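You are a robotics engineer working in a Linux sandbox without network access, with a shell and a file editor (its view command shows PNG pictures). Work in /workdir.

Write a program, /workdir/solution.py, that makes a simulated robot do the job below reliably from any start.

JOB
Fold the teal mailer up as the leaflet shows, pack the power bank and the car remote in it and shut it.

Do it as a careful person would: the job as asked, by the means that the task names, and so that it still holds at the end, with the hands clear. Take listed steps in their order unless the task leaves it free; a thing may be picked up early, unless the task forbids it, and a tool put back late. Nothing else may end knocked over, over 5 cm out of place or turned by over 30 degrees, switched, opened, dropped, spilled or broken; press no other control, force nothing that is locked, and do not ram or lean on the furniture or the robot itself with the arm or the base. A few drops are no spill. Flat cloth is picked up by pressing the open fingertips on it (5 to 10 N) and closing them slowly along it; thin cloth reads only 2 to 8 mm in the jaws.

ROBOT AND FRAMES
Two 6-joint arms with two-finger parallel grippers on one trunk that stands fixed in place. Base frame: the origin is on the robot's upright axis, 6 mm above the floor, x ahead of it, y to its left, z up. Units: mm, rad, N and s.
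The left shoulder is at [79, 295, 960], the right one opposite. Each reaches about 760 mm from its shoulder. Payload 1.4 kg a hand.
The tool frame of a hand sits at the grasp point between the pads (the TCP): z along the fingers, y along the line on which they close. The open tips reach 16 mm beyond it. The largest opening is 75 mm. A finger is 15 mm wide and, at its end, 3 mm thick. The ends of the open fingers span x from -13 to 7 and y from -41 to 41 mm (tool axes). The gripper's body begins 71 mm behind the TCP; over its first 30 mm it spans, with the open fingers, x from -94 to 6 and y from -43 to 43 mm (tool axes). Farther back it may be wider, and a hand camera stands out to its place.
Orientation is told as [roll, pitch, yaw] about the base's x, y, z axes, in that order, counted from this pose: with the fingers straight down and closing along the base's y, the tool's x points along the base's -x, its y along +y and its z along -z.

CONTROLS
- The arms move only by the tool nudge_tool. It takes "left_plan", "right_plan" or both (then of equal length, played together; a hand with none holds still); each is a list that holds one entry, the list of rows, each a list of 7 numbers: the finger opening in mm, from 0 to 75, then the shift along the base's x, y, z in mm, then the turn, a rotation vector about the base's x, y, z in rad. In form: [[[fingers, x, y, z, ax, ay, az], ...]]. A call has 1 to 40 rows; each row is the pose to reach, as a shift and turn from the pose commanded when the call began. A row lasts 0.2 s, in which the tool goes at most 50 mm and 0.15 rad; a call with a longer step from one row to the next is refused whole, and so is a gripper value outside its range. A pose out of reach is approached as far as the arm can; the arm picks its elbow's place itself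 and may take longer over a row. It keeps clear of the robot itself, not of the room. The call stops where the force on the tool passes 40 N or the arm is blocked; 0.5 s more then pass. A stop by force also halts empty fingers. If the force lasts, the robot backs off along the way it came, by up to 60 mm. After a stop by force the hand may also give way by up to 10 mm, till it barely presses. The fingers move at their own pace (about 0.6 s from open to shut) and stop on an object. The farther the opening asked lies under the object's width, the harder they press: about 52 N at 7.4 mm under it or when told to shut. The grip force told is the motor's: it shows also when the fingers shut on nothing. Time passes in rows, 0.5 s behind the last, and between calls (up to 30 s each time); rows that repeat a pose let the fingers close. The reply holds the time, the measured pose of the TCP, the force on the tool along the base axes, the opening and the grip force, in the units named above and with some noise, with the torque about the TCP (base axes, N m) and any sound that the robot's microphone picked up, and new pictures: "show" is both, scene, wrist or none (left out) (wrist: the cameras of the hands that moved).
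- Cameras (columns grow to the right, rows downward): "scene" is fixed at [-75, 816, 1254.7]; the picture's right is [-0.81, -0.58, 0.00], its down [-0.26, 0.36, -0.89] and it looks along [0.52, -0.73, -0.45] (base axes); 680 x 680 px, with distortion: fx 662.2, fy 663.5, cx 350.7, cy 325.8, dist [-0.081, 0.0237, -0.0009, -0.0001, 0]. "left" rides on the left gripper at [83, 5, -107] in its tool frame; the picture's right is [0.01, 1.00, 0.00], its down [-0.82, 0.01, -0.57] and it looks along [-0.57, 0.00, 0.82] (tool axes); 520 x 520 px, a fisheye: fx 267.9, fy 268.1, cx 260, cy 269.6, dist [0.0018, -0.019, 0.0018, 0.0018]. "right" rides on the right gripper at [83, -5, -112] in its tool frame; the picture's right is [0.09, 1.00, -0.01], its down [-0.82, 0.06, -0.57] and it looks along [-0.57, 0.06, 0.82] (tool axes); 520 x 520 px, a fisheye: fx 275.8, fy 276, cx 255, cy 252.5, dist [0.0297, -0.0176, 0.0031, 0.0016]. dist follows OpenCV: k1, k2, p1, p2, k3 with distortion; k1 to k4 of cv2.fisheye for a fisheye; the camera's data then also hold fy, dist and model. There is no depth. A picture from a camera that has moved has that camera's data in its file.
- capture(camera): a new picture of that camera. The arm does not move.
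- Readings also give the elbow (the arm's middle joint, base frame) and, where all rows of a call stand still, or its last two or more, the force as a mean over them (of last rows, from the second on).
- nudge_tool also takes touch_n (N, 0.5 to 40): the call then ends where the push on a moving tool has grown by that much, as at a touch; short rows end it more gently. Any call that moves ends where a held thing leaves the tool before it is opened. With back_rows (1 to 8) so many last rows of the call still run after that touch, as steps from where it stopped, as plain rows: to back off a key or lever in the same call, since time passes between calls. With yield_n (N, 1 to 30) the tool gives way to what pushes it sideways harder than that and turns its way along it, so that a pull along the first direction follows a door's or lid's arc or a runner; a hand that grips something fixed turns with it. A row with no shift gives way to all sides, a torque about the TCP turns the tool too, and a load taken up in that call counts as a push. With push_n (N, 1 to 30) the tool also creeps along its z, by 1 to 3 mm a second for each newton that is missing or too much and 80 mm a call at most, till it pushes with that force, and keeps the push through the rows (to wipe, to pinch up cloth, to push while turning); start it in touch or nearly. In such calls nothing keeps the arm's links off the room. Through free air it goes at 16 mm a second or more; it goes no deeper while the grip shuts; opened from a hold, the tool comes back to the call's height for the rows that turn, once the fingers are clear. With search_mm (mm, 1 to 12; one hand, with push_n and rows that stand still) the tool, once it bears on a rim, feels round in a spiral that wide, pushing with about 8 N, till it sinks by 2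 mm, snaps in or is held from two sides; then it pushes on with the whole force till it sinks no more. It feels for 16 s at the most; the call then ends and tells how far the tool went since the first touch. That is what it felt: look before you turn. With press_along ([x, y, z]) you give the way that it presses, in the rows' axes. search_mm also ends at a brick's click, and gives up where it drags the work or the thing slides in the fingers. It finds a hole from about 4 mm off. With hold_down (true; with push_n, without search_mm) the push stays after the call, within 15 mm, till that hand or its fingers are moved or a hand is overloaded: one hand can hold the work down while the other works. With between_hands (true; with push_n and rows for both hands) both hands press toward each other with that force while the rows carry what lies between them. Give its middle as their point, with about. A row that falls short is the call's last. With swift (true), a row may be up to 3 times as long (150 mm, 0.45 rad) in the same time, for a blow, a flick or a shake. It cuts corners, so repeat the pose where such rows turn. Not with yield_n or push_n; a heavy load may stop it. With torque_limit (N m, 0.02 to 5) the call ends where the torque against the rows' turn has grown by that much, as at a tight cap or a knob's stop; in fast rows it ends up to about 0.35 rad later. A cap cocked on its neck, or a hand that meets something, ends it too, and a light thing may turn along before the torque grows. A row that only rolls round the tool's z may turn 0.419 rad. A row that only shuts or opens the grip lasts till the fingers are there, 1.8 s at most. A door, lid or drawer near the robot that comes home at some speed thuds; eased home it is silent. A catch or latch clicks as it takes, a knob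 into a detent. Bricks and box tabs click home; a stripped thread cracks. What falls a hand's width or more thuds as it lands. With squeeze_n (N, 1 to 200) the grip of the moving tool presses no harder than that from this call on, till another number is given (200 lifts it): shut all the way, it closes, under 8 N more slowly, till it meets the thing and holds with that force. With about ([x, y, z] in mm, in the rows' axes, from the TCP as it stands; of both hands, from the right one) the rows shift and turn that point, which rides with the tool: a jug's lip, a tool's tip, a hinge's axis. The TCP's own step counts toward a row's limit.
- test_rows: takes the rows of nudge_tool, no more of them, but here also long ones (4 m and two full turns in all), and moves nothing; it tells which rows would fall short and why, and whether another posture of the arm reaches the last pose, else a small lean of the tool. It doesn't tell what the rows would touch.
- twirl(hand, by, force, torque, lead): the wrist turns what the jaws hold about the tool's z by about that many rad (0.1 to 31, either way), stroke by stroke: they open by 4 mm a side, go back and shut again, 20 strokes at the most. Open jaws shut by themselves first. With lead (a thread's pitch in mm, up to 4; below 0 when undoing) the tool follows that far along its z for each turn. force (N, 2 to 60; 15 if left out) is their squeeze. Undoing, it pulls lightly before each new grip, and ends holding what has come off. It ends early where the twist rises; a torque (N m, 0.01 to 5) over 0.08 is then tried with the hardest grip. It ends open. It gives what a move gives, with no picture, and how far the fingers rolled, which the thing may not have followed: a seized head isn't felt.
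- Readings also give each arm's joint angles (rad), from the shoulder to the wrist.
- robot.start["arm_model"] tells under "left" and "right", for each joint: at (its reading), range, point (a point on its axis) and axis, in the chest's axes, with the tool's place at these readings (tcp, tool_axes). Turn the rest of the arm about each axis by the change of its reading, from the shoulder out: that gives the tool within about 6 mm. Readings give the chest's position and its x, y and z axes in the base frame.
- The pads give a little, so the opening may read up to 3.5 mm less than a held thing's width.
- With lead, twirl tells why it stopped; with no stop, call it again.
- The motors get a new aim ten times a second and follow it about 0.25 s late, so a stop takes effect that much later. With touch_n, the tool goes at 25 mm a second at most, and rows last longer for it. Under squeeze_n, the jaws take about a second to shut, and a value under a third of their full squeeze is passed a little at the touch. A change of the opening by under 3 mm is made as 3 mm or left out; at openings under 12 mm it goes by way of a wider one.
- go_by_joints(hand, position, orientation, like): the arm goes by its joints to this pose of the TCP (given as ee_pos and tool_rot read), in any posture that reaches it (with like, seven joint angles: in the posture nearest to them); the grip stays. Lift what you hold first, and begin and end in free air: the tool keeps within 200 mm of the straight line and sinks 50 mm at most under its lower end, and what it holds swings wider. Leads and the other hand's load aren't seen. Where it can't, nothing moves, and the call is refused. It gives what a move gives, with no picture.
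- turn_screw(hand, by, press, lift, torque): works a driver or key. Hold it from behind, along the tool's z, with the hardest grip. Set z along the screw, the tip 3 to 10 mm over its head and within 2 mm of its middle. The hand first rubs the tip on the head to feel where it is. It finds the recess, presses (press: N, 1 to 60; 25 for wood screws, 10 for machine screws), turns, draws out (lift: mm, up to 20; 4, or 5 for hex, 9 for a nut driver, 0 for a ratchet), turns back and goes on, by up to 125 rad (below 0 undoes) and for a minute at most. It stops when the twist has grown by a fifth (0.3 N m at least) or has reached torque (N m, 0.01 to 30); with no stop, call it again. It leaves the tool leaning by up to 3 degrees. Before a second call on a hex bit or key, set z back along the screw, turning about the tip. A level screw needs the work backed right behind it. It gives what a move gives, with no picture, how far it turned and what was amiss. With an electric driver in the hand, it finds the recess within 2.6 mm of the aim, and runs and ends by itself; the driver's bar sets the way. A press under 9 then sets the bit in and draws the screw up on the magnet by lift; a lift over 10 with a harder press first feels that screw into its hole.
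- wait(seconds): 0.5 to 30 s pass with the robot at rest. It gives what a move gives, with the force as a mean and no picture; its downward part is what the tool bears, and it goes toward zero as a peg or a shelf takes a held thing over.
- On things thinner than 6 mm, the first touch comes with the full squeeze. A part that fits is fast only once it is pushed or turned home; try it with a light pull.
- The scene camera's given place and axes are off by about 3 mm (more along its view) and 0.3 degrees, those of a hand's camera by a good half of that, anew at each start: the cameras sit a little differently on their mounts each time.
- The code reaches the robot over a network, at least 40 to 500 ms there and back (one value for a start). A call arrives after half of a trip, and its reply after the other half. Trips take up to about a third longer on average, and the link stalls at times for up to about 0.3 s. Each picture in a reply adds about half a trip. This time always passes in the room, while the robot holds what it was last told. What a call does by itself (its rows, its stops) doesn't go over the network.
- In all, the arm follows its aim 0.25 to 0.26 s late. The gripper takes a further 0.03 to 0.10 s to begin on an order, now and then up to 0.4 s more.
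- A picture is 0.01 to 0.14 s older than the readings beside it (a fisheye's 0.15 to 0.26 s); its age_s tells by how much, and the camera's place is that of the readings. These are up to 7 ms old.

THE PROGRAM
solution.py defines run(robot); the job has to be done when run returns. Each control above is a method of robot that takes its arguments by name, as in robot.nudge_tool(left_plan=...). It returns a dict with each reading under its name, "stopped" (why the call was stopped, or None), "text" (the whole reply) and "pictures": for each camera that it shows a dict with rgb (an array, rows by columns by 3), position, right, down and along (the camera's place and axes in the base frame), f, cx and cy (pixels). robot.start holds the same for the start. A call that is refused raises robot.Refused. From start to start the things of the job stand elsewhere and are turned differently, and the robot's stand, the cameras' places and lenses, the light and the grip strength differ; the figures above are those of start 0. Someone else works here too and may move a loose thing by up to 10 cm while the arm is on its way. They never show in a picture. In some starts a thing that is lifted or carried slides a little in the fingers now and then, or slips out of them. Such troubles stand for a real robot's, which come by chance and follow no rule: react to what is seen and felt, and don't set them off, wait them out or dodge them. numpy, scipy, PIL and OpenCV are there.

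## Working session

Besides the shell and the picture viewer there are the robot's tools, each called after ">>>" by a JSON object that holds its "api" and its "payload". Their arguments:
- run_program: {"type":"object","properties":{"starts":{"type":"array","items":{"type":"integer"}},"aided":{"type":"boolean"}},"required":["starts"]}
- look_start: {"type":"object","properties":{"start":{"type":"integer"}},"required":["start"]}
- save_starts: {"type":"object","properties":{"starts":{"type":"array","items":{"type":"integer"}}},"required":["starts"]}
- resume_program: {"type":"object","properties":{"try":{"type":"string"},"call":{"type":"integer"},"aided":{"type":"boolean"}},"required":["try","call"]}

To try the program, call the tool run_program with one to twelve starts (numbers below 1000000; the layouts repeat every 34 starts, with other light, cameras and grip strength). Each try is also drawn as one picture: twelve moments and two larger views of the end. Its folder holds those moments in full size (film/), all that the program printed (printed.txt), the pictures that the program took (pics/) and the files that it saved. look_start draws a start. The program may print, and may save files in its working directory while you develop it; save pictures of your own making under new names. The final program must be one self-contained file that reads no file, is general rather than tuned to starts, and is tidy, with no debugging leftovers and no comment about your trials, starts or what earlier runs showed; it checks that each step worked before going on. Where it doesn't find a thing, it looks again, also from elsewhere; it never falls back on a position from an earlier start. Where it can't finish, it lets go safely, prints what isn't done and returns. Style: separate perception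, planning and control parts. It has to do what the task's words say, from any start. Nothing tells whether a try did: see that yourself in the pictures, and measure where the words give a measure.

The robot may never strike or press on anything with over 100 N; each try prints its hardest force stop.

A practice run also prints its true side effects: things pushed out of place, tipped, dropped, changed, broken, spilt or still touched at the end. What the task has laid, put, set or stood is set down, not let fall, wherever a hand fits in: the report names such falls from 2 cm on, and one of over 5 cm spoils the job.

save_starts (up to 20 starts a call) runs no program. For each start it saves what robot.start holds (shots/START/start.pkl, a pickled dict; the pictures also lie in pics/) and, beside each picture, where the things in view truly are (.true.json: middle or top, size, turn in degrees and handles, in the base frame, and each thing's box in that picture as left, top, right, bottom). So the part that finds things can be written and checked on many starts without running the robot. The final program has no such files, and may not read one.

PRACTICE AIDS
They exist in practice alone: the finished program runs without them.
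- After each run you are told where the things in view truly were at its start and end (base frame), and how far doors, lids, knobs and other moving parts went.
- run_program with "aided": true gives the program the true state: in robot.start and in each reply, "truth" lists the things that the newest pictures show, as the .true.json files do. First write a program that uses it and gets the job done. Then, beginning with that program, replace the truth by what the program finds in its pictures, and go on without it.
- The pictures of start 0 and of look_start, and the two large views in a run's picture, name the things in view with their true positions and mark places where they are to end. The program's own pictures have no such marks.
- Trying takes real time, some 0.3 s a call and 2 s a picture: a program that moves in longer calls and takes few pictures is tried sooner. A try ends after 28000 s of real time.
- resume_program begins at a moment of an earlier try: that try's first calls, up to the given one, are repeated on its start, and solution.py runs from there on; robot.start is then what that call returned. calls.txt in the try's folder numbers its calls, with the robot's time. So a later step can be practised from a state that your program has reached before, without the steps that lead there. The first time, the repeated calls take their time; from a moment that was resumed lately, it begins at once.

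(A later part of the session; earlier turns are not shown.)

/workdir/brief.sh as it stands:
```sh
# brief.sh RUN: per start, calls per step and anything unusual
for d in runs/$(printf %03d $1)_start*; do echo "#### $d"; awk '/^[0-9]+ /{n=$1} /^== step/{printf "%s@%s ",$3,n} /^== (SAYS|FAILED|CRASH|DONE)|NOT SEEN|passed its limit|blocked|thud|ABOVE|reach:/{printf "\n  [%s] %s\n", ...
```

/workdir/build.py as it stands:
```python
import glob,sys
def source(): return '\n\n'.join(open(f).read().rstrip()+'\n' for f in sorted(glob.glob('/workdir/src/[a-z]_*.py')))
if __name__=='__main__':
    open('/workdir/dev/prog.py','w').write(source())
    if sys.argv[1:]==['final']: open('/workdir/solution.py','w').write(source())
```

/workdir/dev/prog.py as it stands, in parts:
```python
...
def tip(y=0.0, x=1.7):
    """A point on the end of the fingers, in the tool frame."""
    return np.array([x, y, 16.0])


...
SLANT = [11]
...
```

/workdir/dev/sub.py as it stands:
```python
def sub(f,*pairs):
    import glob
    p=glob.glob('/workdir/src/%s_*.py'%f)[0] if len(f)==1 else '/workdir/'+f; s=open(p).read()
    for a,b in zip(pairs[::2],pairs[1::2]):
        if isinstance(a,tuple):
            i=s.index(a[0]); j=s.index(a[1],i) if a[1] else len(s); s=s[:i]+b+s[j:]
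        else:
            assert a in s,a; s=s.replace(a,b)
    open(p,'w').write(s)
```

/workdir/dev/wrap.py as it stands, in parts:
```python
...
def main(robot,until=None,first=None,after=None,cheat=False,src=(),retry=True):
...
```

```bash
cd /workdir && python3 - <<'E'
import sys; sys.path.insert(0,'dev')
from sub import sub
sub('f','(-7, 0), (SLANT[0], 11))','(-2, 4), (3, 11))','\nSLANT = [11]','',
'''    """For each hand, the ways down onto the flat blank and those that drag it some way toward its goal."""
''','''    """For each hand, the ways down onto the flat blank and those that drag it some way toward its goal.

    A hand that pushes stands steeper than one that pulls, so that friction doesn't lift its tip.
    """
''')
E
python3 build.py && cat > solution.py <<'E'
import sys; sys.path.insert(0,'/workdir/dev')
from wrap import main
def run(robot): main(robot)
E
NF=1 python3 dev/mock.py 0 405 1 2 2 | tail -3; python3 -c "print([ (k+34*(21+i)) for i,k in enumerate((31,32,33,5,7,8,15,22,28,24))])"
```

```text
calls 10 time 27 lay_crosswise+9 hands near -35
[745, 780, 815, 821, 857, 892, 933, 974, 1014, 1044]
```

```bash
cd /workdir && cat dev/mock.py
```

```text
"""python dev/mock.py START x_c side [first last]: kinematic dry run of the job's steps"""
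import sys,os; sys.path.insert(0,'/workdir/dev')
import wrap as W
from wrap import *
from scipy.spatial.transform import Rotation as Rot
def caller():
    f=sys._getframe(2)
    while f.f_code.co_name in ('move','run','look_from','rise','rest','tour','examine','send','rows','command','nudge_tool'): f=f.f_back
    return '%s+%d'%(f.f_code.co_name,f.f_lineno-f.f_code.co_firstlineno)
NOTES={}
def note(kind,v): k=(caller(),kind); NOTES[k]=max(NOTES.get(k,-1e9),v)
def real_hand(op):
    f=gripper_parts(op)[:2]
    return np.vstack([filled(p) for p in f+[corners((-94,6),(-43,43),(-53,-101)),corners((-75,-13),(-31,31),(-101,-165)),corners((68,98),(-15,15),(-95,-125))]])[::3]
class Mock:
    class Refused(Exception): pass
    def __init__(s,n):
        d,s.T=cam.load(n); s.start=dict(d); s.r=dict(s.start); s.g=Rig(s); s.q={h:s.g.joints(h) for h in HANDS}; s.P=dict(s.g.ordered); s.hold=0; s.n=0
    def nudge_tool(s,**k):
        s.r=r=dict(s.r); r['stopped']=None; r['text']='click'*caller().startswith('latch'); A=dict(s.P); hs=[h for h in HANDS if h+'_plan' in k]; s.n+=1
        for i in range(len(k[hs[0]+'_plan'][0])):
            for h in hs:
                row=k[h+'_plan'][0][i]; G=displaced(A[h],np.array(row[1:])); d=difference(G,s.P[h])
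                assert np.linalg.norm(d[:3])<=50 and np.linalg.norm(d[3:])<=.15 and 0<=row[0]<=75
                q=s.g.arms[h].solve(G,s.q[h]); L=s.g.arms[h].limits
                if q is None or (q<L[:,0]).any() or (q>L[:,1]).any(): note(h+' OUT OF REACH',999 if q is None else np.argmax(np.maximum(L[:,0]-q,q-L[:,1]))+1)
                if q is not None: s.q[h]=q
                s.P[h]=G; r[h+'_ee_pos']=G[:3,3].tolist(); r[h+'_tool_rot']=Rot.from_matrix(G[:3,:3]@leaning(180).T).as_euler('xyz').tolist()
                r[h+'_joint angles']=np.insert(s.q[h],2,0).tolist(); r[h+'_opening']=max(row[0],62) if k.get('squeeze_n',200)<15 and row[0]>20 else max(s.hold,row[0])
            r['time']+=.2; C={}
            for h in HANDS:
                _,pts,ax=s.g.arms[h].forward(s.q[h]); c=apply(s.P[h],[-44,0,-166]); out=ax[4]*np.sign(ax[4]@(pts[4]-c))
                C[h]=np.vstack([apply(s.P[h],real_hand(r[h+'_opening']))]+[p+30*np.vstack([np.eye(3),-np.eye(3)]) for p in (c,c+45*out,pts[3])])
                if meets_trunk(C[h]+[5,0,5]): note(h+' trunk',1)
                if C[h][-60:,2].min()<s.z+12: note(h+' wrist low',s.z-C[h][-60:,2].min())
            d,ix=spatial.KDTree(C[LEFT]).query(C[RIGHT]); j=d.argmin(); d=d[j]
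            if d<35: note('hands near',-d)
            if d<20 and os.environ.get('V'): print(caller(),round(d),apply(inverse(s.P[LEFT]),C[LEFT][ix[j]]),apply(inverse(s.P[RIGHT]),C[RIGHT][j]),apply(inverse(e.mailer.place),C[RIGHT][j]))
        r['time']+=.7; return r
_cmd=Arm.command
def command(s,way,joints):
    if os.environ.get('NF'): way=way._replace(force=None)
    if s.posture(way,joints,.02) is None:
        o=_cmd(s,way._replace(force=None),joints); note('leant',np.degrees(np.linalg.norm(difference(o[0],way.pose)[3:])))
    return _cmd(s,way,joints)
Arm.command=command; Rig.run=W._run
REST=dict(front=84,back=88,lid=0,tuck=16,ear=80,outer=45,top=0,inner=0,wing=100)
def follow(s,views):
    worked,s.worked=s.worked,{}
    a=dict(s.mailer.angles)
    for k,(lo,li,hi) in worked.items(): a[k]=16 if li==10 else li
    s.mailer=Mailer(s.mailer.place,a); return True
Eyes.follow_mailer=follow; Eyes.view=lambda s,h:None; Eyes.sight_blank=lambda s,v:True; Eyes.sight_item=lambda s,*a,**k:True; Job.check_hold=lambda *a:None
def cov(v,m): cov.n+=5000; return cov.n
cov.n=0; prog.covered_area=cov; Job.check_card=lambda *a:None; prog.teal_above=lambda *a:0
class Tab:
    room=clearance=lambda s,p:np.full(p.shape[:-1],300.)
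if __name__=='__main__':
    n,xc,side=map(int,sys.argv[1:4]); first,last=map(int,sys.argv[4:6] or (1,99))
    m=Mock(n); job=Job(m); e=job.eyes; t=m.T['teal mailer']; m.z=e.calibration.height=t['centre'][2]; e.table=Tab()
    e.mailer=Mailer(pose(rz(t['yaw']),t['centre']),FLAT); e.items={k:Item(k,pose(rz(m.T[k]['yaw']),m.T[k]['centre']),np.array(m.T[k]['size'])) for k in USUAL_SIZES}
    job.side,job.crosswise,job.facing=side,pose(rz(90-90*side),[xc,-55*side,m.z]),pose(rz(-90),[max(425,xc),0,m.z]); job.rest(*HANDS)
    ds=prog.drag_stroke
    def drag(rig,table,blank,goal):
        sh,tu=slide_between(blank,goal); e.mailer=Mailer(slid(blank,sh*.7,np.clip(tu,-40,40)),FLAT); return ds(rig,table,blank,goal)
    prog.drag_stroke=drag
    for i,(name,step) in enumerate(job.steps()):
        if first<=i<=last:
            try: step()
            except Trouble as x: print('TROUBLE',name,x,[f.name+str(f.lineno) for f in traceback.extract_tb(x.__traceback__)][1:3])
    print('calls',m.n,'time %.0f'%m.r['time'],'; '.join('%s %s %.0f'%(*k,v) for k,v in NOTES.items()))
```

>>> {"api": "run_program", "payload": {"starts": [745,780,815,821,857,892,933,974,1014,1044], "aided": true}}

```text
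start 745: the program ran to its end; ended at 775 s after 400 calls; force stops 0; side effects: none; picture: runs/093_start745/film.png
truly, at the start (base frame, mm): teal mailer middle [395.0, 73.0, 750.0], turned -41.0 degrees; power bank middle [298.0, 537.0, 757.0], turned 26.0 degrees; teal mailer inside top [398.0, 76.0, 752.0], turned -41.0 degrees; car remote middle [407.0, -184.0, 757.0], turned 139.0 degrees; teal mailer front wall middle [342.0, 12.0, 750.0], turned to 0.0 degrees (shut 90.0, open 0.0); teal mailer left front ear middle [261.0, 83.0, 750.0], turned to -0.0 degrees (shut 90.0, open 0.0); teal mailer left inner wall middle [258.0, 192.0, 750.0], turned to 0.0 degrees (shut 90.0, open 0.0); teal mailer right front ear middle [425.0, -58.0, 750.0], turned to -0.0 degrees (shut 90.0, open 0.0); teal mailer left back ear middle [366.0, 204.0, 750.0], turned to 0.0 degrees (shut 90.0, open 0.0); teal mailer left wall top middle [282.0, 171.0, 750.0], turned to 0.0 degrees (shut 90.0, open 0.0); teal mailer left outer wall middle [306.0, 150.0, 750.0], turned to -0.0 degrees (shut 90.0, open 0.0); teal mailer left lid wing middle [427.0, 260.0, 750.0], turned to 0.0 degrees (shut 90.0, open 0.0); teal mailer right outer wall middle [484.0, -3.0, 750.0], turned to -0.0 degrees (shut 90.0, open 0.0); teal mailer back wall middle [449.0, 135.0, 750.0], turned to -0.0 degrees (shut 90.0, open 0.0); teal mailer right wall top middle [509.0, -25.0, 750.0], turned to 0.0 degrees (shut 90.0, open 0.0); teal mailer lid middle [501.0, 196.0, 750.0], turned to -0.0 degrees (shut 90.0, open 0.0)
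truly, at the end (base frame, mm): teal mailer middle [423.0, 13.0, 750.0], turned -86.0 degrees; teal mailer left wall top middle [417.0, 98.0, 809.0], turned to 80.3 degrees (shut 90.0, open 0.0); teal mailer left outer wall middle [417.0, 101.0, 780.0], turned to 89.6 degrees (shut 90.0, open 0.0); teal mailer left inner wall middle [417.0, 94.0, 781.0], turned to 98.9 degrees (shut 90.0, open 0.0); teal mailer right wall top middle [429.0, -72.0, 809.0], turned to 79.3 degrees (shut 90.0, open 0.0); teal mailer right outer wall middle [429.0, -76.0, 780.0], turned to 89.6 degrees (shut 90.0, open 0.0); teal mailer right inner wall middle [429.0, -69.0, 781.0], turned to 99.9 degrees (shut 90.0, open 0.0); teal mailer lid middle [423.0, 13.0, 806.0], turned to 91.3 degrees (shut 90.0, open 0.0); teal mailer front wall middle [370.0, 9.0, 779.0], turned to 89.1 degrees (shut 90.0, open 0.0)
truly, parts that move: teal mailer front wall turns from 90 (shut) to 0 (open) degrees: 0 at the start, 0 to 155.6 on the way, 89.1 at the end; teal mailer left front ear turns from 90 (shut) to 0 (open) degrees: -0 at the start, -58.6 to 160.8 on the way, 89.5 at the end; teal mailer left inner wall turns from 90 (shut) to 0 (open) degrees: 0 at the start, 0 to 111 on the way, 98.9 at the end; teal mailer right front ear turns from 90 (shut) to 0 (open) degrees: -0 at the start, -58.6 to 162.7 on the way, 89.5 at the end; teal mailer left back ear turns from 90 (shut) to 0 (open) degrees: 0 at the start, -47.2 to 164.1 on the way, 89.5 at the end; teal mailer left wall top turns from 90 (shut) to 0 (open) degrees: 0 at the start, 0 to 98.2 on the way, 80.3 at the end; teal mailer left outer wall turns from 90 (shut) to 0 (open) degrees: -0 at the start, -0 to 90.6 on the way, 89.6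 at the end; teal mailer left lid wing turns from 90 (shut) to 0 (open) degrees: 0 at the start, -10.8 to 157.2 on the way, 92.1 at the end

start 780: the program ran to its end; ended at 801 s after 393 calls; force stops 0; side effects: none; picture: runs/093_start780/film.png
truly, at the start (base frame, mm): teal mailer middle [319.0, -45.0, 746.0], turned -87.0 degrees; power bank middle [333.0, -458.0, 753.0], turned 61.0 degrees; teal mailer inside top [323.0, -44.0, 748.0], turned -87.0 degrees; car remote middle [396.0, 190.0, 753.0], turned -18.0 degrees; teal mailer left front ear middle [233.0, 59.0, 746.0], turned to -0.0 degrees (shut 90.0, open 0.0); teal mailer left outer wall middle [312.0, 73.0, 746.0], turned to -0.0 degrees (shut 90.0, open 0.0); teal mailer front wall middle [238.0, -49.0, 746.0], turned to 0.0 degrees (shut 90.0, open 0.0); teal mailer left wall top middle [311.0, 105.0, 746.0], turned to 0.0 degrees (shut 90.0, open 0.0); teal mailer left inner wall middle [309.0, 137.0, 746.0], turned to 0.0 degrees (shut 90.0, open 0.0); teal mailer left back ear middle [393.0, 67.0, 746.0], turned to 0.0 degrees (shut 90.0, open 0.0); teal mailer back wall middle [400.0, -40.0, 746.0], turned to -0.0 degrees (shut 90.0, open 0.0); teal mailer right front ear middle [245.0, -157.0, 746.0], turned to -0.0 degrees (shut 90.0, open 0.0); teal mailer right outer wall middle [325.0, -162.0, 746.0], turned to -0.0 degrees (shut 90.0, open 0.0); teal mailer right wall top middle [327.0, -194.0, 746.0], turned to 0.0 degrees (shut 90.0, open 0.0); teal mailer right inner wall middle [329.0, -226.0, 746.0], turned to 0.0 degrees (shut 90.0, open 0.0); teal mailer right back ear middle [405.0, -148.0, 746.0], turned to 0.0 degrees (shut 90.0, open 0.0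)
truly, at the end (base frame, mm): teal mailer middle [414.0, 13.0, 746.0], turned -94.0 degrees; teal mailer left wall top middle [420.0, 98.0, 805.0], turned to 80.1 degrees (shut 90.0, open 0.0); teal mailer left outer wall middle [420.0, 102.0, 775.0], turned to 89.6 degrees (shut 90.0, open 0.0); teal mailer left inner wall middle [420.0, 95.0, 777.0], turned to 99.1 degrees (shut 90.0, open 0.0); teal mailer right wall top middle [409.0, -72.0, 805.0], turned to 80.2 degrees (shut 90.0, open 0.0); teal mailer right outer wall middle [409.0, -75.0, 775.0], turned to 89.6 degrees (shut 90.0, open 0.0); teal mailer right inner wall middle [409.0, -68.0, 777.0], turned to 99.0 degrees (shut 90.0, open 0.0); teal mailer front wall middle [362.0, 17.0, 775.0], turned to 89.1 degrees (shut 90.0, open 0.0); teal mailer lid middle [415.0, 13.0, 802.0], turned to 91.3 degrees (shut 90.0, open 0.0); teal mailer back wall middle [466.0, 10.0, 775.0], turned to 91.3 degrees (shut 90.0, open 0.0); leaflet middle [705.0, -216.0, 877.0], turned -118.0 degrees
truly, parts that move: teal mailer left front ear turns from 90 (shut) to 0 (open) degrees: -0 at the start, -67.7 to 163.3 on the way, 89.5 at the end; teal mailer left outer wall turns from 90 (shut) to 0 (open) degrees: -0 at the start, -0 to 90.6 on the way, 89.6 at the end; teal mailer front wall turns from 90 (shut) to 0 (open) degrees: 0 at the start, 0 to 159.7 on the way, 89.1 at the end; teal mailer left wall top turns from 90 (shut) to 0 (open) degrees: 0 at the start, 0 to 98.1 on the way, 80.1 at the end; teal mailer left inner wall turns from 90 (shut) to 0 (open) degrees: 0 at the start, 0 to 110.9 on the way, 99.1 at the end; teal mailer left back ear turns from 90 (shut) to 0 (open) degrees: 0 at the start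, -45.2 to 162.5 on the way, 89.5 at the end; teal mailer back wall turns from 90 (shut) to 0 (open) degrees: -0 at the start, -0 to 152.6 on the way, 91.3 at the end; teal mailer right front ear turns from 90 (shut) to 0 (open) degrees: -0 at the start, -67.7 to 161.3 on the way, 89.5 at the end

start 815: the program ran to its end; ended at 946 s after 412 calls; force stops 0; side effects: none; picture: runs/093_start815/film.png
truly, at the start (base frame, mm): teal mailer middle [483.0, 67.0, 740.0], turned -147.0 degrees; power bank middle [441.0, 305.0, 746.0], turned 73.0 degrees; teal mailer inside top [485.0, 64.0, 741.0], turned -147.0 degrees; car remote middle [449.0, -358.0, 747.0], turned -71.0 degrees; teal mailer right inner wall middle [330.0, -32.0, 740.0], turned to 0.0 degrees (shut 90.0, open 0.0); teal mailer right wall top middle [357.0, -14.0, 740.0], turned to 0.0 degrees (shut 90.0, open 0.0); teal mailer right back ear middle [436.0, -59.0, 740.0], turned to 0.0 degrees (shut 90.0, open 0.0); teal mailer right outer wall middle [384.0, 3.0, 740.0], turned to -0.0 degrees (shut 90.0, open 0.0); teal mailer right lid wing middle [488.0, -122.0, 740.0], turned to 0.0 degrees (shut 90.0, open 0.0); teal mailer right front ear middle [349.0, 76.0, 740.0], turned to -0.0 degrees (shut 90.0, open 0.0); teal mailer back wall middle [527.0, -1.0, 740.0], turned to -0.0 degrees (shut 90.0, open 0.0); teal mailer lid middle [570.0, -68.0, 740.0], turned to -0.0 degrees (shut 90.0, open 0.0); teal mailer front wall middle [439.0, 135.0, 740.0], turned to 0.0 degrees (shut 90.0, open 0.0); teal mailer tuck flap middle [612.0, -132.0, 740.0], turned to -0.0 degrees (shut 90.0, open 0.0); teal mailer left back ear middle [617.0, 58.0, 740.0], turned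 to 0.0 degrees (shut 90.0, open 0.0); teal mailer left lid wing middle [653.0, -15.0, 740.0], turned to 0.0 degrees (shut 90.0, open 0.0)
truly, at the end (base frame, mm): teal mailer middle [427.0, 6.0, 740.0], turned -90.0 degrees; teal mailer right wall top middle [427.0, -79.0, 799.0], turned to 80.2 degrees (shut 90.0, open 0.0); teal mailer left wall top middle [428.0, 91.0, 799.0], turned to 80.2 degrees (shut 90.0, open 0.0); teal mailer right outer wall middle [427.0, -83.0, 769.0], turned to 89.6 degrees (shut 90.0, open 0.0); teal mailer left outer wall middle [428.0, 94.0, 769.0], turned to 89.6 degrees (shut 90.0, open 0.0); teal mailer right inner wall middle [427.0, -75.0, 771.0], turned to 99.0 degrees (shut 90.0, open 0.0); teal mailer left inner wall middle [428.0, 87.0, 771.0], turned to 99.0 degrees (shut 90.0, open 0.0); teal mailer front wall middle [374.0, 6.0, 769.0], turned to 89.1 degrees (shut 90.0, open 0.0); teal mailer lid middle [428.0, 6.0, 796.0], turned to 91.3 degrees (shut 90.0, open 0.0)
truly, parts that move: teal mailer right inner wall turns from 90 (shut) to 0 (open) degrees: 0 at the start, 0 to 111.2 on the way, 99 at the end; teal mailer right wall top turns from 90 (shut) to 0 (open) degrees: 0 at the start, 0 to 98.1 on the way, 80.2 at the end; teal mailer right back ear turns from 90 (shut) to 0 (open) degrees: 0 at the start, -45.2 to 163.9 on the way, 89.5 at the end; teal mailer right outer wall turns from 90 (shut) to 0 (open) degrees: -0 at the start, -0 to 90.6 on the way, 89.6 at the end; teal mailer right lid wing turns from 90 (shut) to 0 (open) degrees: 0 at the start, -13.5 to 172 on the way, 93 at the end; teal mailer right front ear turns from 90 (shut) to 0 (open) degrees: -0 at the start, -67.5 to 164.6 on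 the way, 89.5 at the end; teal mailer back wall turns from 90 (shut) to 0 (open) degrees: -0 at the start, -0 to 152.5 on the way, 91.3 at the end; teal mailer lid turns from 90 (shut) to 0 (open) degrees: -0 at the start, -14.5 to 91.3 on the way, 91.3 at the end

start 821: the program ran to its end; ended at 793 s after 394 calls; force stops 0; side effects: none; picture: runs/093_start821/film.png
truly, at the start (base frame, mm): teal mailer middle [406.0, 21.0, 742.0], turned -59.0 degrees; power bank middle [459.0, -326.0, 748.0], turned -155.0 degrees; teal mailer inside top [409.0, 23.0, 743.0], turned -59.0 degrees; car remote middle [280.0, 311.0, 748.0], turned 70.0 degrees; teal mailer left inner wall middle [311.0, 176.0, 742.0], turned to 0.0 degrees (shut 90.0, open 0.0); teal mailer left wall top middle [328.0, 149.0, 742.0], turned to 0.0 degrees (shut 90.0, open 0.0); teal mailer left outer wall middle [345.0, 121.0, 742.0], turned to -0.0 degrees (shut 90.0, open 0.0); teal mailer left front ear middle [281.0, 71.0, 742.0], turned to -0.0 degrees (shut 90.0, open 0.0); teal mailer left back ear middle [418.0, 155.0, 742.0], turned to 0.0 degrees (shut 90.0, open 0.0); teal mailer front wall middle [336.0, -21.0, 742.0], turned to 0.0 degrees (shut 90.0, open 0.0); teal mailer left lid wing middle [493.0, 189.0, 742.0], turned to 0.0 degrees (shut 90.0, open 0.0); teal mailer back wall middle [476.0, 63.0, 742.0], turned to -0.0 degrees (shut 90.0, open 0.0); teal mailer lid middle [544.0, 105.0, 742.0], turned to -0.0 degrees (shut 90.0, open 0.0); teal mailer right front ear middle [393.0, -113.0, 742.0], turned to -0.0 degrees (shut 90.0, open 0.0); teal mailer right outer wall middle [467.0, -80.0, 742.0], turned to -0.0 degrees (shut 90.0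, open 0.0); teal mailer right back ear middle [530.0, -30.0, 742.0], turned to 0.0 degrees (shut 90.0, open 0.0)
truly, at the end (base frame, mm): teal mailer middle [427.0, 15.0, 742.0], turned -90.0 degrees; teal mailer left wall top middle [427.0, 100.0, 800.0], turned to 80.6 degrees (shut 90.0, open 0.0); teal mailer left outer wall middle [427.0, 103.0, 771.0], turned to 89.6 degrees (shut 90.0, open 0.0); teal mailer left inner wall middle [427.0, 96.0, 772.0], turned to 98.6 degrees (shut 90.0, open 0.0); teal mailer right wall top middle [428.0, -71.0, 800.0], turned to 80.0 degrees (shut 90.0, open 0.0); teal mailer right outer wall middle [428.0, -74.0, 771.0], turned to 89.6 degrees (shut 90.0, open 0.0); teal mailer right inner wall middle [428.0, -67.0, 772.0], turned to 99.2 degrees (shut 90.0, open 0.0); teal mailer front wall middle [374.0, 15.0, 770.0], turned to 89.1 degrees (shut 90.0, open 0.0); teal mailer tuck flap middle [377.0, 15.0, 770.0], turned to 88.3 degrees (shut 90.0, open 0.0); teal mailer lid middle [428.0, 15.0, 797.0], turned to 91.3 degrees (shut 90.0, open 0.0)
truly, parts that move: teal mailer left inner wall turns from 90 (shut) to 0 (open) degrees: 0 at the start, 0 to 111.6 on the way, 98.6 at the end; teal mailer left wall top turns from 90 (shut) to 0 (open) degrees: 0 at the start, 0 to 98.2 on the way, 80.6 at the end; teal mailer left outer wall turns from 90 (shut) to 0 (open) degrees: -0 at the start, -0 to 90.6 on the way, 89.6 at the end; teal mailer left front ear turns from 90 (shut) to 0 (open) degrees: -0 at the start, -65.2 to 159.9 on the way, 89.5 at the end; teal mailer left back ear turns from 90 (shut) to 0 (open) degrees: 0 at the start, -47.7 to 162.6 on the way, 89.5 at the end; teal mailer front wall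 turns from 90 (shut) to 0 (open) degrees: 0 at the start, 0 to 158.1 on the way, 89.1 at the end; teal mailer left lid wing turns from 90 (shut) to 0 (open) degrees: 0 at the start, -14 to 165.1 on the way, 91.2 at the end; teal mailer back wall turns from 90 (shut) to 0 (open) degrees: -0 at the start, -0 to 153.3 on the way, 91.3 at the end

start 857: the program ran to its end; ended at 887 s after 384 calls; force stops 0; side effects: none; picture: runs/093_start857/film.png
truly, at the start (base frame, mm): teal mailer middle [289.0, -32.0, 747.0], turned -98.0 degrees; power bank middle [430.0, 204.0, 754.0], turned 85.0 degrees; teal mailer inside top [293.0, -33.0, 749.0], turned -98.0 degrees; car remote middle [296.0, -424.0, 754.0], turned -146.0 degrees; teal mailer left outer wall middle [307.0, 84.0, 747.0], turned to -0.0 degrees (shut 90.0, open 0.0); teal mailer left front ear middle [226.0, 86.0, 747.0], turned to -0.0 degrees (shut 90.0, open 0.0); teal mailer left wall top middle [311.0, 116.0, 747.0], turned to 0.0 degrees (shut 90.0, open 0.0); teal mailer front wall middle [209.0, -20.0, 747.0], turned to -0.0 degrees (shut 90.0, open 0.0); teal mailer left inner wall middle [316.0, 147.0, 747.0], turned to 0.0 degrees (shut 90.0, open 0.0); teal mailer left back ear middle [384.0, 63.0, 747.0], turned to 0.0 degrees (shut 90.0, open 0.0); teal mailer back wall middle [370.0, -44.0, 747.0], turned to -0.0 degrees (shut 90.0, open 0.0); teal mailer right front ear middle [194.0, -127.0, 747.0], turned to -0.0 degrees (shut 90.0, open 0.0); teal mailer right outer wall middle [272.0, -148.0, 747.0], turned to -0.0 degrees (shut 90.0, open 0.0); teal mailer left lid wing middle [464.0, 41.0, 747.0], turned to 0.0 degrees (shut 90.0, open 0.0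); teal mailer lid middle [449.0, -56.0, 747.0], turned to -0.0 degrees (shut 90.0, open 0.0); teal mailer right inner wall middle [263.0, -212.0, 747.0], turned to 0.0 degrees (shut 90.0, open 0.0)
truly, at the end (base frame, mm): teal mailer right wall top middle [415.0, -85.0, 806.0], turned to 80.6 degrees (shut 90.0, open 0.0); teal mailer left wall top middle [415.0, 85.0, 806.0], turned to 79.9 degrees (shut 90.0, open 0.0); teal mailer right outer wall middle [415.0, -88.0, 777.0], turned to 89.6 degrees (shut 90.0, open 0.0); teal mailer left outer wall middle [415.0, 89.0, 777.0], turned to 89.6 degrees (shut 90.0, open 0.0); teal mailer right inner wall middle [415.0, -81.0, 778.0], turned to 98.6 degrees (shut 90.0, open 0.0); teal mailer left inner wall middle [415.0, 82.0, 778.0], turned to 99.3 degrees (shut 90.0, open 0.0); teal mailer front wall middle [362.0, 0.0, 776.0], turned to 89.1 degrees (shut 90.0, open 0.0); teal mailer lid middle [415.0, 0.0, 803.0], turned to 91.3 degrees (shut 90.0, open 0.0)
truly, parts that move: teal mailer left outer wall turns from 90 (shut) to 0 (open) degrees: -0 at the start, -0 to 90.6 on the way, 89.6 at the end; teal mailer left front ear turns from 90 (shut) to 0 (open) degrees: -0 at the start, -67.5 to 161.1 on the way, 89.5 at the end; teal mailer left wall top turns from 90 (shut) to 0 (open) degrees: 0 at the start, 0 to 99 on the way, 79.9 at the end; teal mailer front wall turns from 90 (shut) to 0 (open) degrees: -0 at the start, -0 to 158.9 on the way, 89.1 at the end; teal mailer left inner wall turns from 90 (shut) to 0 (open) degrees: 0 at the start, 0 to 110.9 on the way, 99.3 at the end; teal mailer left back ear turns from 90 (shut) to 0 (open) degrees: 0 at the start, -47.3 to 172 on the way,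 89.6 at the end; teal mailer back wall turns from 90 (shut) to 0 (open) degrees: -0 at the start, -0 to 153.1 on the way, 91.3 at the end; teal mailer right front ear turns from 90 (shut) to 0 (open) degrees: -0 at the start, -67.5 to 159.8 on the way, 89.5 at the end

start 892: the program ran to its end; ended at 822 s after 421 calls; force stops 0; side effects: none; picture: runs/093_start892/film.png
truly, at the start (base frame, mm): teal mailer middle [445.0, -78.0, 734.0], turned 140.0 degrees; power bank middle [525.0, 120.0, 740.0], turned 105.0 degrees; teal mailer inside top [442.0, -81.0, 735.0], turned 140.0 degrees; car remote middle [231.0, -407.0, 740.0], turned -144.0 degrees; teal mailer left lid wing middle [415.0, -265.0, 734.0], turned to 0.0 degrees (shut 90.0, open 0.0); teal mailer lid middle [340.0, -201.0, 734.0], turned to -0.0 degrees (shut 90.0, open 0.0); teal mailer tuck flap middle [291.0, -259.0, 734.0], turned to -0.0 degrees (shut 90.0, open 0.0); teal mailer left back ear middle [475.0, -209.0, 734.0], turned to 0.0 degrees (shut 90.0, open 0.0); teal mailer back wall middle [392.0, -140.0, 734.0], turned to -0.0 degrees (shut 90.0, open 0.0); teal mailer right lid wing middle [265.0, -138.0, 734.0], turned to 0.0 degrees (shut 90.0, open 0.0); teal mailer left outer wall middle [534.0, -154.0, 734.0], turned to -0.0 degrees (shut 90.0, open 0.0); teal mailer right back ear middle [311.0, -69.0, 734.0], turned to 0.0 degrees (shut 90.0, open 0.0); teal mailer left wall top middle [559.0, -175.0, 734.0], turned to 0.0 degrees (shut 90.0, open 0.0); teal mailer left inner wall middle [583.0, -196.0, 734.0], turned to 0.0 degrees (shut 90.0, open 0.0); teal mailer right outer wall middle [355.0, -2.0, 734.0], turned to -0.0 degrees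 (shut 90.0, open 0.0); teal mailer left front ear middle [579.0, -87.0, 734.0], turned to -0.0 degrees (shut 90.0, open 0.0)
truly, at the end (base frame, mm): teal mailer middle [410.0, -1.0, 734.0], turned -89.0 degrees; teal mailer right wall top middle [412.0, -86.0, 793.0], turned to 80.5 degrees (shut 90.0, open 0.0); teal mailer left wall top middle [408.0, 84.0, 793.0], turned to 80.3 degrees (shut 90.0, open 0.0); teal mailer right outer wall middle [413.0, -90.0, 763.0], turned to 89.6 degrees (shut 90.0, open 0.0); teal mailer left outer wall middle [408.0, 87.0, 763.0], turned to 89.6 degrees (shut 90.0, open 0.0); teal mailer right inner wall middle [412.0, -83.0, 765.0], turned to 98.7 degrees (shut 90.0, open 0.0); teal mailer left inner wall middle [409.0, 80.0, 765.0], turned to 98.9 degrees (shut 90.0, open 0.0); teal mailer front wall middle [358.0, -3.0, 763.0], turned to 89.1 degrees (shut 90.0, open 0.0); teal mailer lid middle [411.0, -1.0, 790.0], turned to 91.3 degrees (shut 90.0, open 0.0)
truly, parts that move: teal mailer left lid wing turns from 90 (shut) to 0 (open) degrees: 0 at the start, -14.4 to 165.9 on the way, 92 at the end; teal mailer lid turns from 90 (shut) to 0 (open) degrees: -0 at the start, -14.8 to 91.3 on the way, 91.3 at the end; teal mailer tuck flap turns from 90 (shut) to 0 (open) degrees: -0 at the start, -0 to 138.2 on the way, 88.3 at the end; teal mailer left back ear turns from 90 (shut) to 0 (open) degrees: 0 at the start, -45.4 to 171.9 on the way, 89.5 at the end; teal mailer back wall turns from 90 (shut) to 0 (open) degrees: -0 at the start, -0 to 152.6 on the way, 91.3 at the end; teal mailer right lid wing turns from 90 (shut) to 0 (open) degrees: 0 at the start, -14.4 to 172 on the way, 91.8 at the end; teal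 mailer left outer wall turns from 90 (shut) to 0 (open) degrees: -0 at the start, -0 to 90.5 on the way, 89.6 at the end; teal mailer right back ear turns from 90 (shut) to 0 (open) degrees: 0 at the start, -45.4 to 160.4 on the way, 89.5 at the end

start 933: the program ran to its end; ended at 912 s after 410 calls; force stops 0; side effects: none; picture: runs/093_start933/film.png
truly, at the start (base frame, mm): teal mailer middle [307.0, 205.0, 735.0], turned 155.0 degrees; power bank middle [358.0, 375.0, 742.0], turned -124.0 degrees; teal mailer inside top [305.0, 202.0, 737.0], turned 155.0 degrees; car remote middle [547.0, -147.0, 742.0], turned -63.0 degrees; teal mailer front wall middle [341.0, 279.0, 735.0], turned to 0.0 degrees (shut 90.0, open 0.0); teal mailer right front ear middle [242.0, 323.0, 735.0], turned to -0.0 degrees (shut 90.0, open 0.0); teal mailer right outer wall middle [200.0, 255.0, 735.0], turned to -0.0 degrees (shut 90.0, open 0.0); teal mailer right wall top middle [171.0, 268.0, 735.0], turned to 0.0 degrees (shut 90.0, open 0.0); teal mailer left front ear middle [438.0, 233.0, 735.0], turned to -0.0 degrees (shut 90.0, open 0.0); teal mailer right inner wall middle [142.0, 282.0, 735.0], turned to 0.0 degrees (shut 90.0, open 0.0); teal mailer back wall middle [272.0, 131.0, 735.0], turned to -0.0 degrees (shut 90.0, open 0.0); teal mailer right back ear middle [175.0, 178.0, 735.0], turned to 0.0 degrees (shut 90.0, open 0.0); teal mailer left outer wall middle [413.0, 156.0, 735.0], turned to -0.0 degrees (shut 90.0, open 0.0); teal mailer left wall top middle [443.0, 142.0, 735.0], turned to 0.0 degrees (shut 90.0, open 0.0); teal mailer left back ear middle [371.0, 87.0, 735.0], turned to 0.0 degrees (shut 90.0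, open 0.0); teal mailer left inner wall middle [471.0, 129.0, 735.0], turned to 0.0 degrees (shut 90.0, open 0.0)
truly, at the end (base frame, mm): teal mailer middle [424.0, -1.0, 735.0], turned -91.0 degrees; teal mailer right wall top middle [422.0, -86.0, 794.0], turned to 80.4 degrees (shut 90.0, open 0.0); teal mailer left wall top middle [426.0, 84.0, 794.0], turned to 80.2 degrees (shut 90.0, open 0.0); teal mailer right outer wall middle [422.0, -89.0, 765.0], turned to 89.6 degrees (shut 90.0, open 0.0); teal mailer left outer wall middle [426.0, 88.0, 765.0], turned to 89.6 degrees (shut 90.0, open 0.0); teal mailer right inner wall middle [423.0, -82.0, 766.0], turned to 98.8 degrees (shut 90.0, open 0.0); teal mailer left inner wall middle [426.0, 80.0, 766.0], turned to 99.0 degrees (shut 90.0, open 0.0); teal mailer front wall middle [371.0, 0.0, 764.0], turned to 89.1 degrees (shut 90.0, open 0.0); teal mailer lid middle [424.0, -1.0, 791.0], turned to 91.3 degrees (shut 90.0, open 0.0)
truly, parts that move: teal mailer front wall turns from 90 (shut) to 0 (open) degrees: 0 at the start, 0 to 156.1 on the way, 89.1 at the end; teal mailer right front ear turns from 90 (shut) to 0 (open) degrees: -0 at the start, -59.2 to 162.1 on the way, 89.5 at the end; teal mailer right outer wall turns from 90 (shut) to 0 (open) degrees: -0 at the start, -0 to 90.5 on the way, 89.6 at the end; teal mailer right wall top turns from 90 (shut) to 0 (open) degrees: 0 at the start, 0 to 98.2 on the way, 80.4 at the end; teal mailer left front ear turns from 90 (shut) to 0 (open) degrees: -0 at the start, -59.2 to 160.5 on the way, 89.5 at the end; teal mailer right inner wall turns from 90 (shut) to 0 (open) degrees: 0 at the start, 0 to 110.9 on the way, 98.8 at the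 end; teal mailer back wall turns from 90 (shut) to 0 (open) degrees: -0 at the start, -0 to 153 on the way, 91.3 at the end; teal mailer right back ear turns from 90 (shut) to 0 (open) degrees: 0 at the start, -46.7 to 156.1 on the way, 89.5 at the end

start 974: the program ran to its end; ended at 854 s after 433 calls; force stops 1, the hardest at 54 N; side effects: none; picture: runs/093_start974/film.png
truly, at the start (base frame, mm): teal mailer middle [383.0, -29.0, 732.0], turned -91.0 degrees; power bank middle [547.0, -272.0, 738.0], turned 104.0 degrees; teal mailer inside top [387.0, -30.0, 734.0], turned -91.0 degrees; car remote middle [282.0, 168.0, 739.0], turned 119.0 degrees; teal mailer left front ear middle [304.0, 79.0, 732.0], turned to -0.0 degrees (shut 90.0, open 0.0); teal mailer left outer wall middle [384.0, 88.0, 732.0], turned to -0.0 degrees (shut 90.0, open 0.0); teal mailer left wall top middle [385.0, 120.0, 732.0], turned to 0.0 degrees (shut 90.0, open 0.0); teal mailer left inner wall middle [385.0, 152.0, 732.0], turned to 0.0 degrees (shut 90.0, open 0.0); teal mailer front wall middle [302.0, -29.0, 732.0], turned to 0.0 degrees (shut 90.0, open 0.0); teal mailer left back ear middle [464.0, 77.0, 732.0], turned to 0.0 degrees (shut 90.0, open 0.0); teal mailer back wall middle [465.0, -30.0, 732.0], turned to -0.0 degrees (shut 90.0, open 0.0); teal mailer right front ear middle [302.0, -136.0, 732.0], turned to -0.0 degrees (shut 90.0, open 0.0); teal mailer left lid wing middle [546.0, 67.0, 732.0], turned to 0.0 degrees (shut 90.0, open 0.0); teal mailer right outer wall middle [382.0, -147.0, 732.0], turned to -0.0 degrees (shut 90.0, open 0.0); teal mailer lid middle [545.0, -31.0, 732.0], turned to -0.0 degrees (shut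 90.0, open 0.0); teal mailer right back ear middle [462.0, -138.0, 732.0], turned to 0.0 degrees (shut 90.0, open 0.0)
truly, at the end (base frame, mm): teal mailer middle [416.0, 6.0, 732.0], turned -96.0 degrees; teal mailer right wall top middle [407.0, -79.0, 791.0], turned to 80.4 degrees (shut 90.0, open 0.0); teal mailer left wall top middle [425.0, 90.0, 791.0], turned to 80.0 degrees (shut 90.0, open 0.0); teal mailer right outer wall middle [407.0, -82.0, 761.0], turned to 89.6 degrees (shut 90.0, open 0.0); teal mailer right inner wall middle [407.0, -75.0, 763.0], turned to 98.8 degrees (shut 90.0, open 0.0); teal mailer right lid wing middle [409.0, -71.0, 767.0], turned to 90.8 degrees (shut 90.0, open 0.0); teal mailer left outer wall middle [425.0, 94.0, 761.0], turned to 89.6 degrees (shut 90.0, open 0.0); teal mailer left inner wall middle [424.0, 87.0, 763.0], turned to 99.1 degrees (shut 90.0, open 0.0); teal mailer front wall middle [363.0, 11.0, 761.0], turned to 89.1 degrees (shut 90.0, open 0.0); teal mailer tuck flap middle [366.0, 11.0, 760.0], turned to 88.3 degrees (shut 90.0, open 0.0); teal mailer lid middle [416.0, 6.0, 788.0], turned to 91.3 degrees (shut 90.0, open 0.0)
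truly, parts that move: teal mailer left front ear turns from 90 (shut) to 0 (open) degrees: -0 at the start, -54.9 to 163.9 on the way, 89.5 at the end; teal mailer left outer wall turns from 90 (shut) to 0 (open) degrees: -0 at the start, -0 to 90.7 on the way, 89.6 at the end; teal mailer left wall top turns from 90 (shut) to 0 (open) degrees: 0 at the start, 0 to 98.9 on the way, 80 at the end; teal mailer left inner wall turns from 90 (shut) to 0 (open) degrees: 0 at the start, 0 to 109.6 on the way, 99.1 at the end; teal mailer front wall turns from 90 (shut) to 0 (open) degrees: 0 at the start, 0 to 154 on the way, 89.1 at the end; teal mailer left back ear turns from 90 (shut) to 0 (open) degrees: 0 at the start, -45.7 to 171.9 on the way, 89.5 at the end; teal mailer back wall turns from 90 (shut) to 0 (open) degrees: -0 at the start, -0 to 152.5 on the way, 91.3 at the end; teal mailer right front ear turns from 90 (shut) to 0 (open) degrees: -0 at the start, -54.9 to 156.5 on the way, 89.5 at the end

start 1014: the program ran to its end; ended at 908 s after 460 calls; force stops 1, the hardest at 40 N; side effects: none; picture: runs/093_start1014/film.png
truly, at the start (base frame, mm): teal mailer middle [516.0, 54.0, 746.0], turned 47.0 degrees; power bank middle [457.0, 319.0, 752.0], turned 37.0 degrees; teal mailer inside top [513.0, 57.0, 748.0], turned 47.0 degrees; car remote middle [655.0, -404.0, 753.0], turned 133.0 degrees; teal mailer left lid wing middle [331.0, 94.0, 746.0], turned to 0.0 degrees (shut 90.0, open 0.0); teal mailer lid middle [398.0, 165.0, 746.0], turned to -0.0 degrees (shut 90.0, open 0.0); teal mailer left back ear middle [384.0, 30.0, 746.0], turned to 0.0 degrees (shut 90.0, open 0.0); teal mailer tuck flap middle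 [343.0, 217.0, 746.0], turned to -0.0 degrees (shut 90.0, open 0.0); teal mailer back wall middle [457.0, 110.0, 746.0], turned to -0.0 degrees (shut 90.0, open 0.0); teal mailer left outer wall middle [436.0, -31.0, 746.0], turned to -0.0 degrees (shut 90.0, open 0.0); teal mailer left wall top middle [414.0, -55.0, 746.0], turned to 0.0 degrees (shut 90.0, open 0.0); teal mailer right lid wing middle [465.0, 237.0, 746.0], turned to 0.0 degrees (shut 90.0, open 0.0); teal mailer left inner wall middle [392.0, -78.0, 746.0], turned to 0.0 degrees (shut 90.0, open 0.0); teal mailer right back ear middle [531.0, 188.0, 746.0], turned to 0.0 degrees (shut 90.0, open 0.0); teal mailer left front ear middle [501.0, -79.0, 746.0], turned to -0.0 degrees (shut 90.0, open 0.0); teal mailer front wall middle [575.0, -1.0, 746.0], turned to 0.0 degrees (shut 90.0, open 0.0)
truly, at the end (base frame, mm): teal mailer middle [480.0, 15.0, 746.0], turned -86.0 degrees; teal mailer left wall top middle [474.0, 100.0, 805.0], turned to 80.6 degrees (shut 90.0, open 0.0); teal mailer left outer wall middle [474.0, 103.0, 776.0], turned to 89.6 degrees (shut 90.0, open 0.0); teal mailer left inner wall middle [474.0, 96.0, 777.0], turned to 98.6 degrees (shut 90.0, open 0.0); teal mailer right wall top middle [485.0, -70.0, 805.0], turned to 80.7 degrees (shut 90.0, open 0.0); teal mailer right outer wall middle [485.0, -74.0, 776.0], turned to 89.6 degrees (shut 90.0, open 0.0); teal mailer right inner wall middle [485.0, -67.0, 777.0], turned to 98.5 degrees (shut 90.0, open 0.0); teal mailer right lid wing middle [485.0, -61.0, 781.0], turned to 92.7 degrees (shut 90.0, open 0.0); teal mailer front wall middle [427.0, 11.0, 775.0], turned to 89.1 degrees (shut 90.0, open 0.0);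 teal mailer lid middle [480.0, 15.0, 802.0], turned to 91.3 degrees (shut 90.0, open 0.0)
truly, parts that move: teal mailer left lid wing turns from 90 (shut) to 0 (open) degrees: 0 at the start, -10.9 to 156.4 on the way, 91.7 at the end; teal mailer lid turns from 90 (shut) to 0 (open) degrees: -0 at the start, -15.5 to 91.3 on the way, 91.3 at the end; teal mailer left back ear turns from 90 (shut) to 0 (open) degrees: 0 at the start, -46 to 159.8 on the way, 89.5 at the end; teal mailer tuck flap turns from 90 (shut) to 0 (open) degrees: -0 at the start, -0 to 135.8 on the way, 88.3 at the end; teal mailer back wall turns from 90 (shut) to 0 (open) degrees: -0 at the start, -0 to 152.9 on the way, 91.3 at the end; teal mailer left outer wall turns from 90 (shut) to 0 (open) degrees: -0 at the start, -0 to 90.5 on the way, 89.6 at the end; teal mailer left wall top turns from 90 (shut) to 0 (open) degrees: 0 at the start, 0 to 99 on the way, 80.6 at the end; teal mailer right lid wing turns from 90 (shut) to 0 (open) degrees: 0 at the start, -10.9 to 172 on the way, 92.7 at the end

start 1044: the program ran to its end; ended at 856 s after 435 calls; force stops 0; side effects: none; picture: runs/093_start1044/film.png
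truly, at the start (base frame, mm): teal mailer middle [358.0, -118.0, 735.0], turned 114.0 degrees; power bank middle [349.0, -383.0, 741.0], turned 38.0 degrees; teal mailer inside top [354.0, -120.0, 736.0], turned 114.0 degrees; car remote middle [441.0, 245.0, 742.0], turned -68.0 degrees; teal mailer left back ear middle [328.0, -249.0, 735.0], turned to 0.0 degrees (shut 90.0, open 0.0); teal mailer left lid wing middle [250.0, -274.0, 735.0], turned to 0.0 degrees (shut 90.0, open 0.0); teal mailer left outer wall middle [405.0, -226.0, 735.0], turned to -0.0 degrees (shut 90.0, open 0.0); teal mailer back wall middle [283.0, -151.0, 735.0], turned to -0.0 degrees (shut 90.0, open 0.0); teal mailer left wall top middle [418.0, -255.0, 735.0], turned to 0.0 degrees (shut 90.0, open 0.0); teal mailer lid middle [210.0, -184.0, 735.0], turned to -0.0 degrees (shut 90.0, open 0.0); teal mailer left inner wall middle [431.0, -284.0, 735.0], turned to 0.0 degrees (shut 90.0, open 0.0); teal mailer left front ear middle [475.0, -184.0, 735.0], turned to -0.0 degrees (shut 90.0, open 0.0); teal mailer tuck flap middle [140.0, -215.0, 735.0], turned to -0.0 degrees (shut 90.0, open 0.0); teal mailer front wall middle [432.0, -85.0, 735.0], turned to 0.0 degrees (shut 90.0, open 0.0); teal mailer right back ear middle [241.0, -52.0, 735.0], turned to 0.0 degrees (shut 90.0, open 0.0); teal mailer right lid wing middle [170.0, -94.0, 735.0], turned to -0.0 degrees (shut 90.0, open 0.0)
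truly, at the end (base frame, mm): teal mailer middle [417.0, 0.0, 735.0], turned -99.0 degrees; teal mailer right wall top middle [404.0, -84.0, 793.0], turned to 81.3 degrees (shut 90.0, open 0.0); teal mailer right outer wall middle [404.0, -87.0, 764.0], turned to 89.6 degrees (shut 90.0, open 0.0); teal mailer left wall top middle [429.0, 85.0, 793.0], turned to 80.2 degrees (shut 90.0, open 0.0); teal mailer right inner wall middle [405.0, -80.0, 765.0], turned to 97.9 degrees (shut 90.0, open 0.0); teal mailer left outer wall middle [430.0, 88.0, 764.0], turned to 89.6 degrees (shut 90.0, open 0.0); teal mailer left inner wall middle [429.0, 81.0, 765.0], turned to 99.0 degrees (shut 90.0, open 0.0); teal mailer front wall middle [364.0, 8.0, 763.0], turned to 89.1 degrees (shut 90.0, open 0.0); teal mailer tuck flap middle [367.0, 8.0, 762.0], turned to 88.3 degrees (shut 90.0, open 0.0); teal mailer lid middle [417.0, 0.0, 790.0], turned to 91.3 degrees (shut 90.0, open 0.0)
truly, parts that move: teal mailer left back ear turns from 90 (shut) to 0 (open) degrees: 0 at the start, -49.4 to 172 on the way, 89.5 at the end; teal mailer left lid wing turns from 90 (shut) to 0 (open) degrees: 0 at the start, -13 to 164.2 on the way, 93.4 at the end; teal mailer left outer wall turns from 90 (shut) to 0 (open) degrees: -0 at the start, -0 to 90.7 on the way, 89.6 at the end; teal mailer back wall turns from 90 (shut) to 0 (open) degrees: -0 at the start, -0 to 153.6 on the way, 91.3 at the end; teal mailer left wall top turns from 90 (shut) to 0 (open) degrees: 0 at the start, 0 to 98.9 on the way, 80.2 at the end; teal mailer lid turns from 90 (shut) to 0 (open) degrees: -0 at the start, -16.4 to 91.3 on the way, 91.3 at the end; teal mailer left inner wall turns from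 90 (shut) to 0 (open) degrees: 0 at the start, 0 to 110.9 on the way, 99 at the end; teal mailer left front ear turns from 90 (shut) to 0 (open) degrees: -0 at the start, -61.5 to 164.1 on the way, 89.5 at the end
```

```bash
cd /workdir; sed -i 's/|ABOVE|/|ABOVE 0.[1-9]|/' brief.sh; bash brief.sh 93
```

```text
#### runs/093_start1014
0@ 1@82 2@104 3@117 4@172 5@183 6@203 
  [245]    > 246 stopped in row 1 (right hand): the force on the tool passed its limit at 40 N (the readings are from after the stop); the
  [246] == SAYS Trying again, as stopped in row 1 (right hand): the force on the tool passed its limit at 40 N (the readings are from afte
7@295 8@343 9@386 10@433 11@439 
  [460] == DONE
#### runs/093_start1044
0@ 1@52 2@100 3@119 4@156 5@167 6@187 7@242 8@291 9@355 10@402 11@414 
  [435] == DONE
#### runs/093_start745
0@ 1@76 2@98 3@111 4@148 5@159 6@179 7@234 8@283 9@326 10@373 11@379 
  [400] == DONE
#### runs/093_start780
0@ 1@64 2@86 3@99 4@136 5@147 6@167 7@221 8@270 9@313 10@360 11@372 
  [393] == DONE
#### runs/093_start815
0@ 1@84 2@106 3@119 4@156 5@167 6@187 7@241 8@291 9@338 10@385 11@391 
  [412] == DONE
#### runs/093_start821
0@ 1@78 2@87 3@100 4@137 5@148 6@168 7@222 8@271 9@314 10@361 11@373 
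  [394] == DONE
#### runs/093_start857
0@ 1@54 2@76 3@95 4@132 5@143 6@163 7@218 8@267 9@310 10@357 11@363 
  [384] == DONE
#### runs/093_start892
0@ 1@74 2@100 3@113 4@150 5@161 6@181 7@236 8@285 9@341 10@388 11@400 
  [421] == DONE
#### runs/093_start933
0@ 1@40 2@75 3@100 4@137 5@148 6@168 7@222 8@272 9@336 10@383 11@389 
  [410] == DONE
#### runs/093_start974
0@ 1@78 2@113 3@126 4@163 5@174 6@194 7@248 8@297 
  [303]    ITEM car remote NOT SEEN ([355.0, 379.0, 739.0], -174.0, [73.0, 36.0, 16.0], 0)
  [307]    > 309 stopped in row 3 (left hand): the force on the tool passed its limit at 54 N (the readings are from after the stop) (hand
  [309] == SAYS Trying again, as stopped in row 3 (left hand): the force on the tool passed its limit at 54 N (the readings are from after
9@359 10@406 11@412 
  [433] == DONE
```

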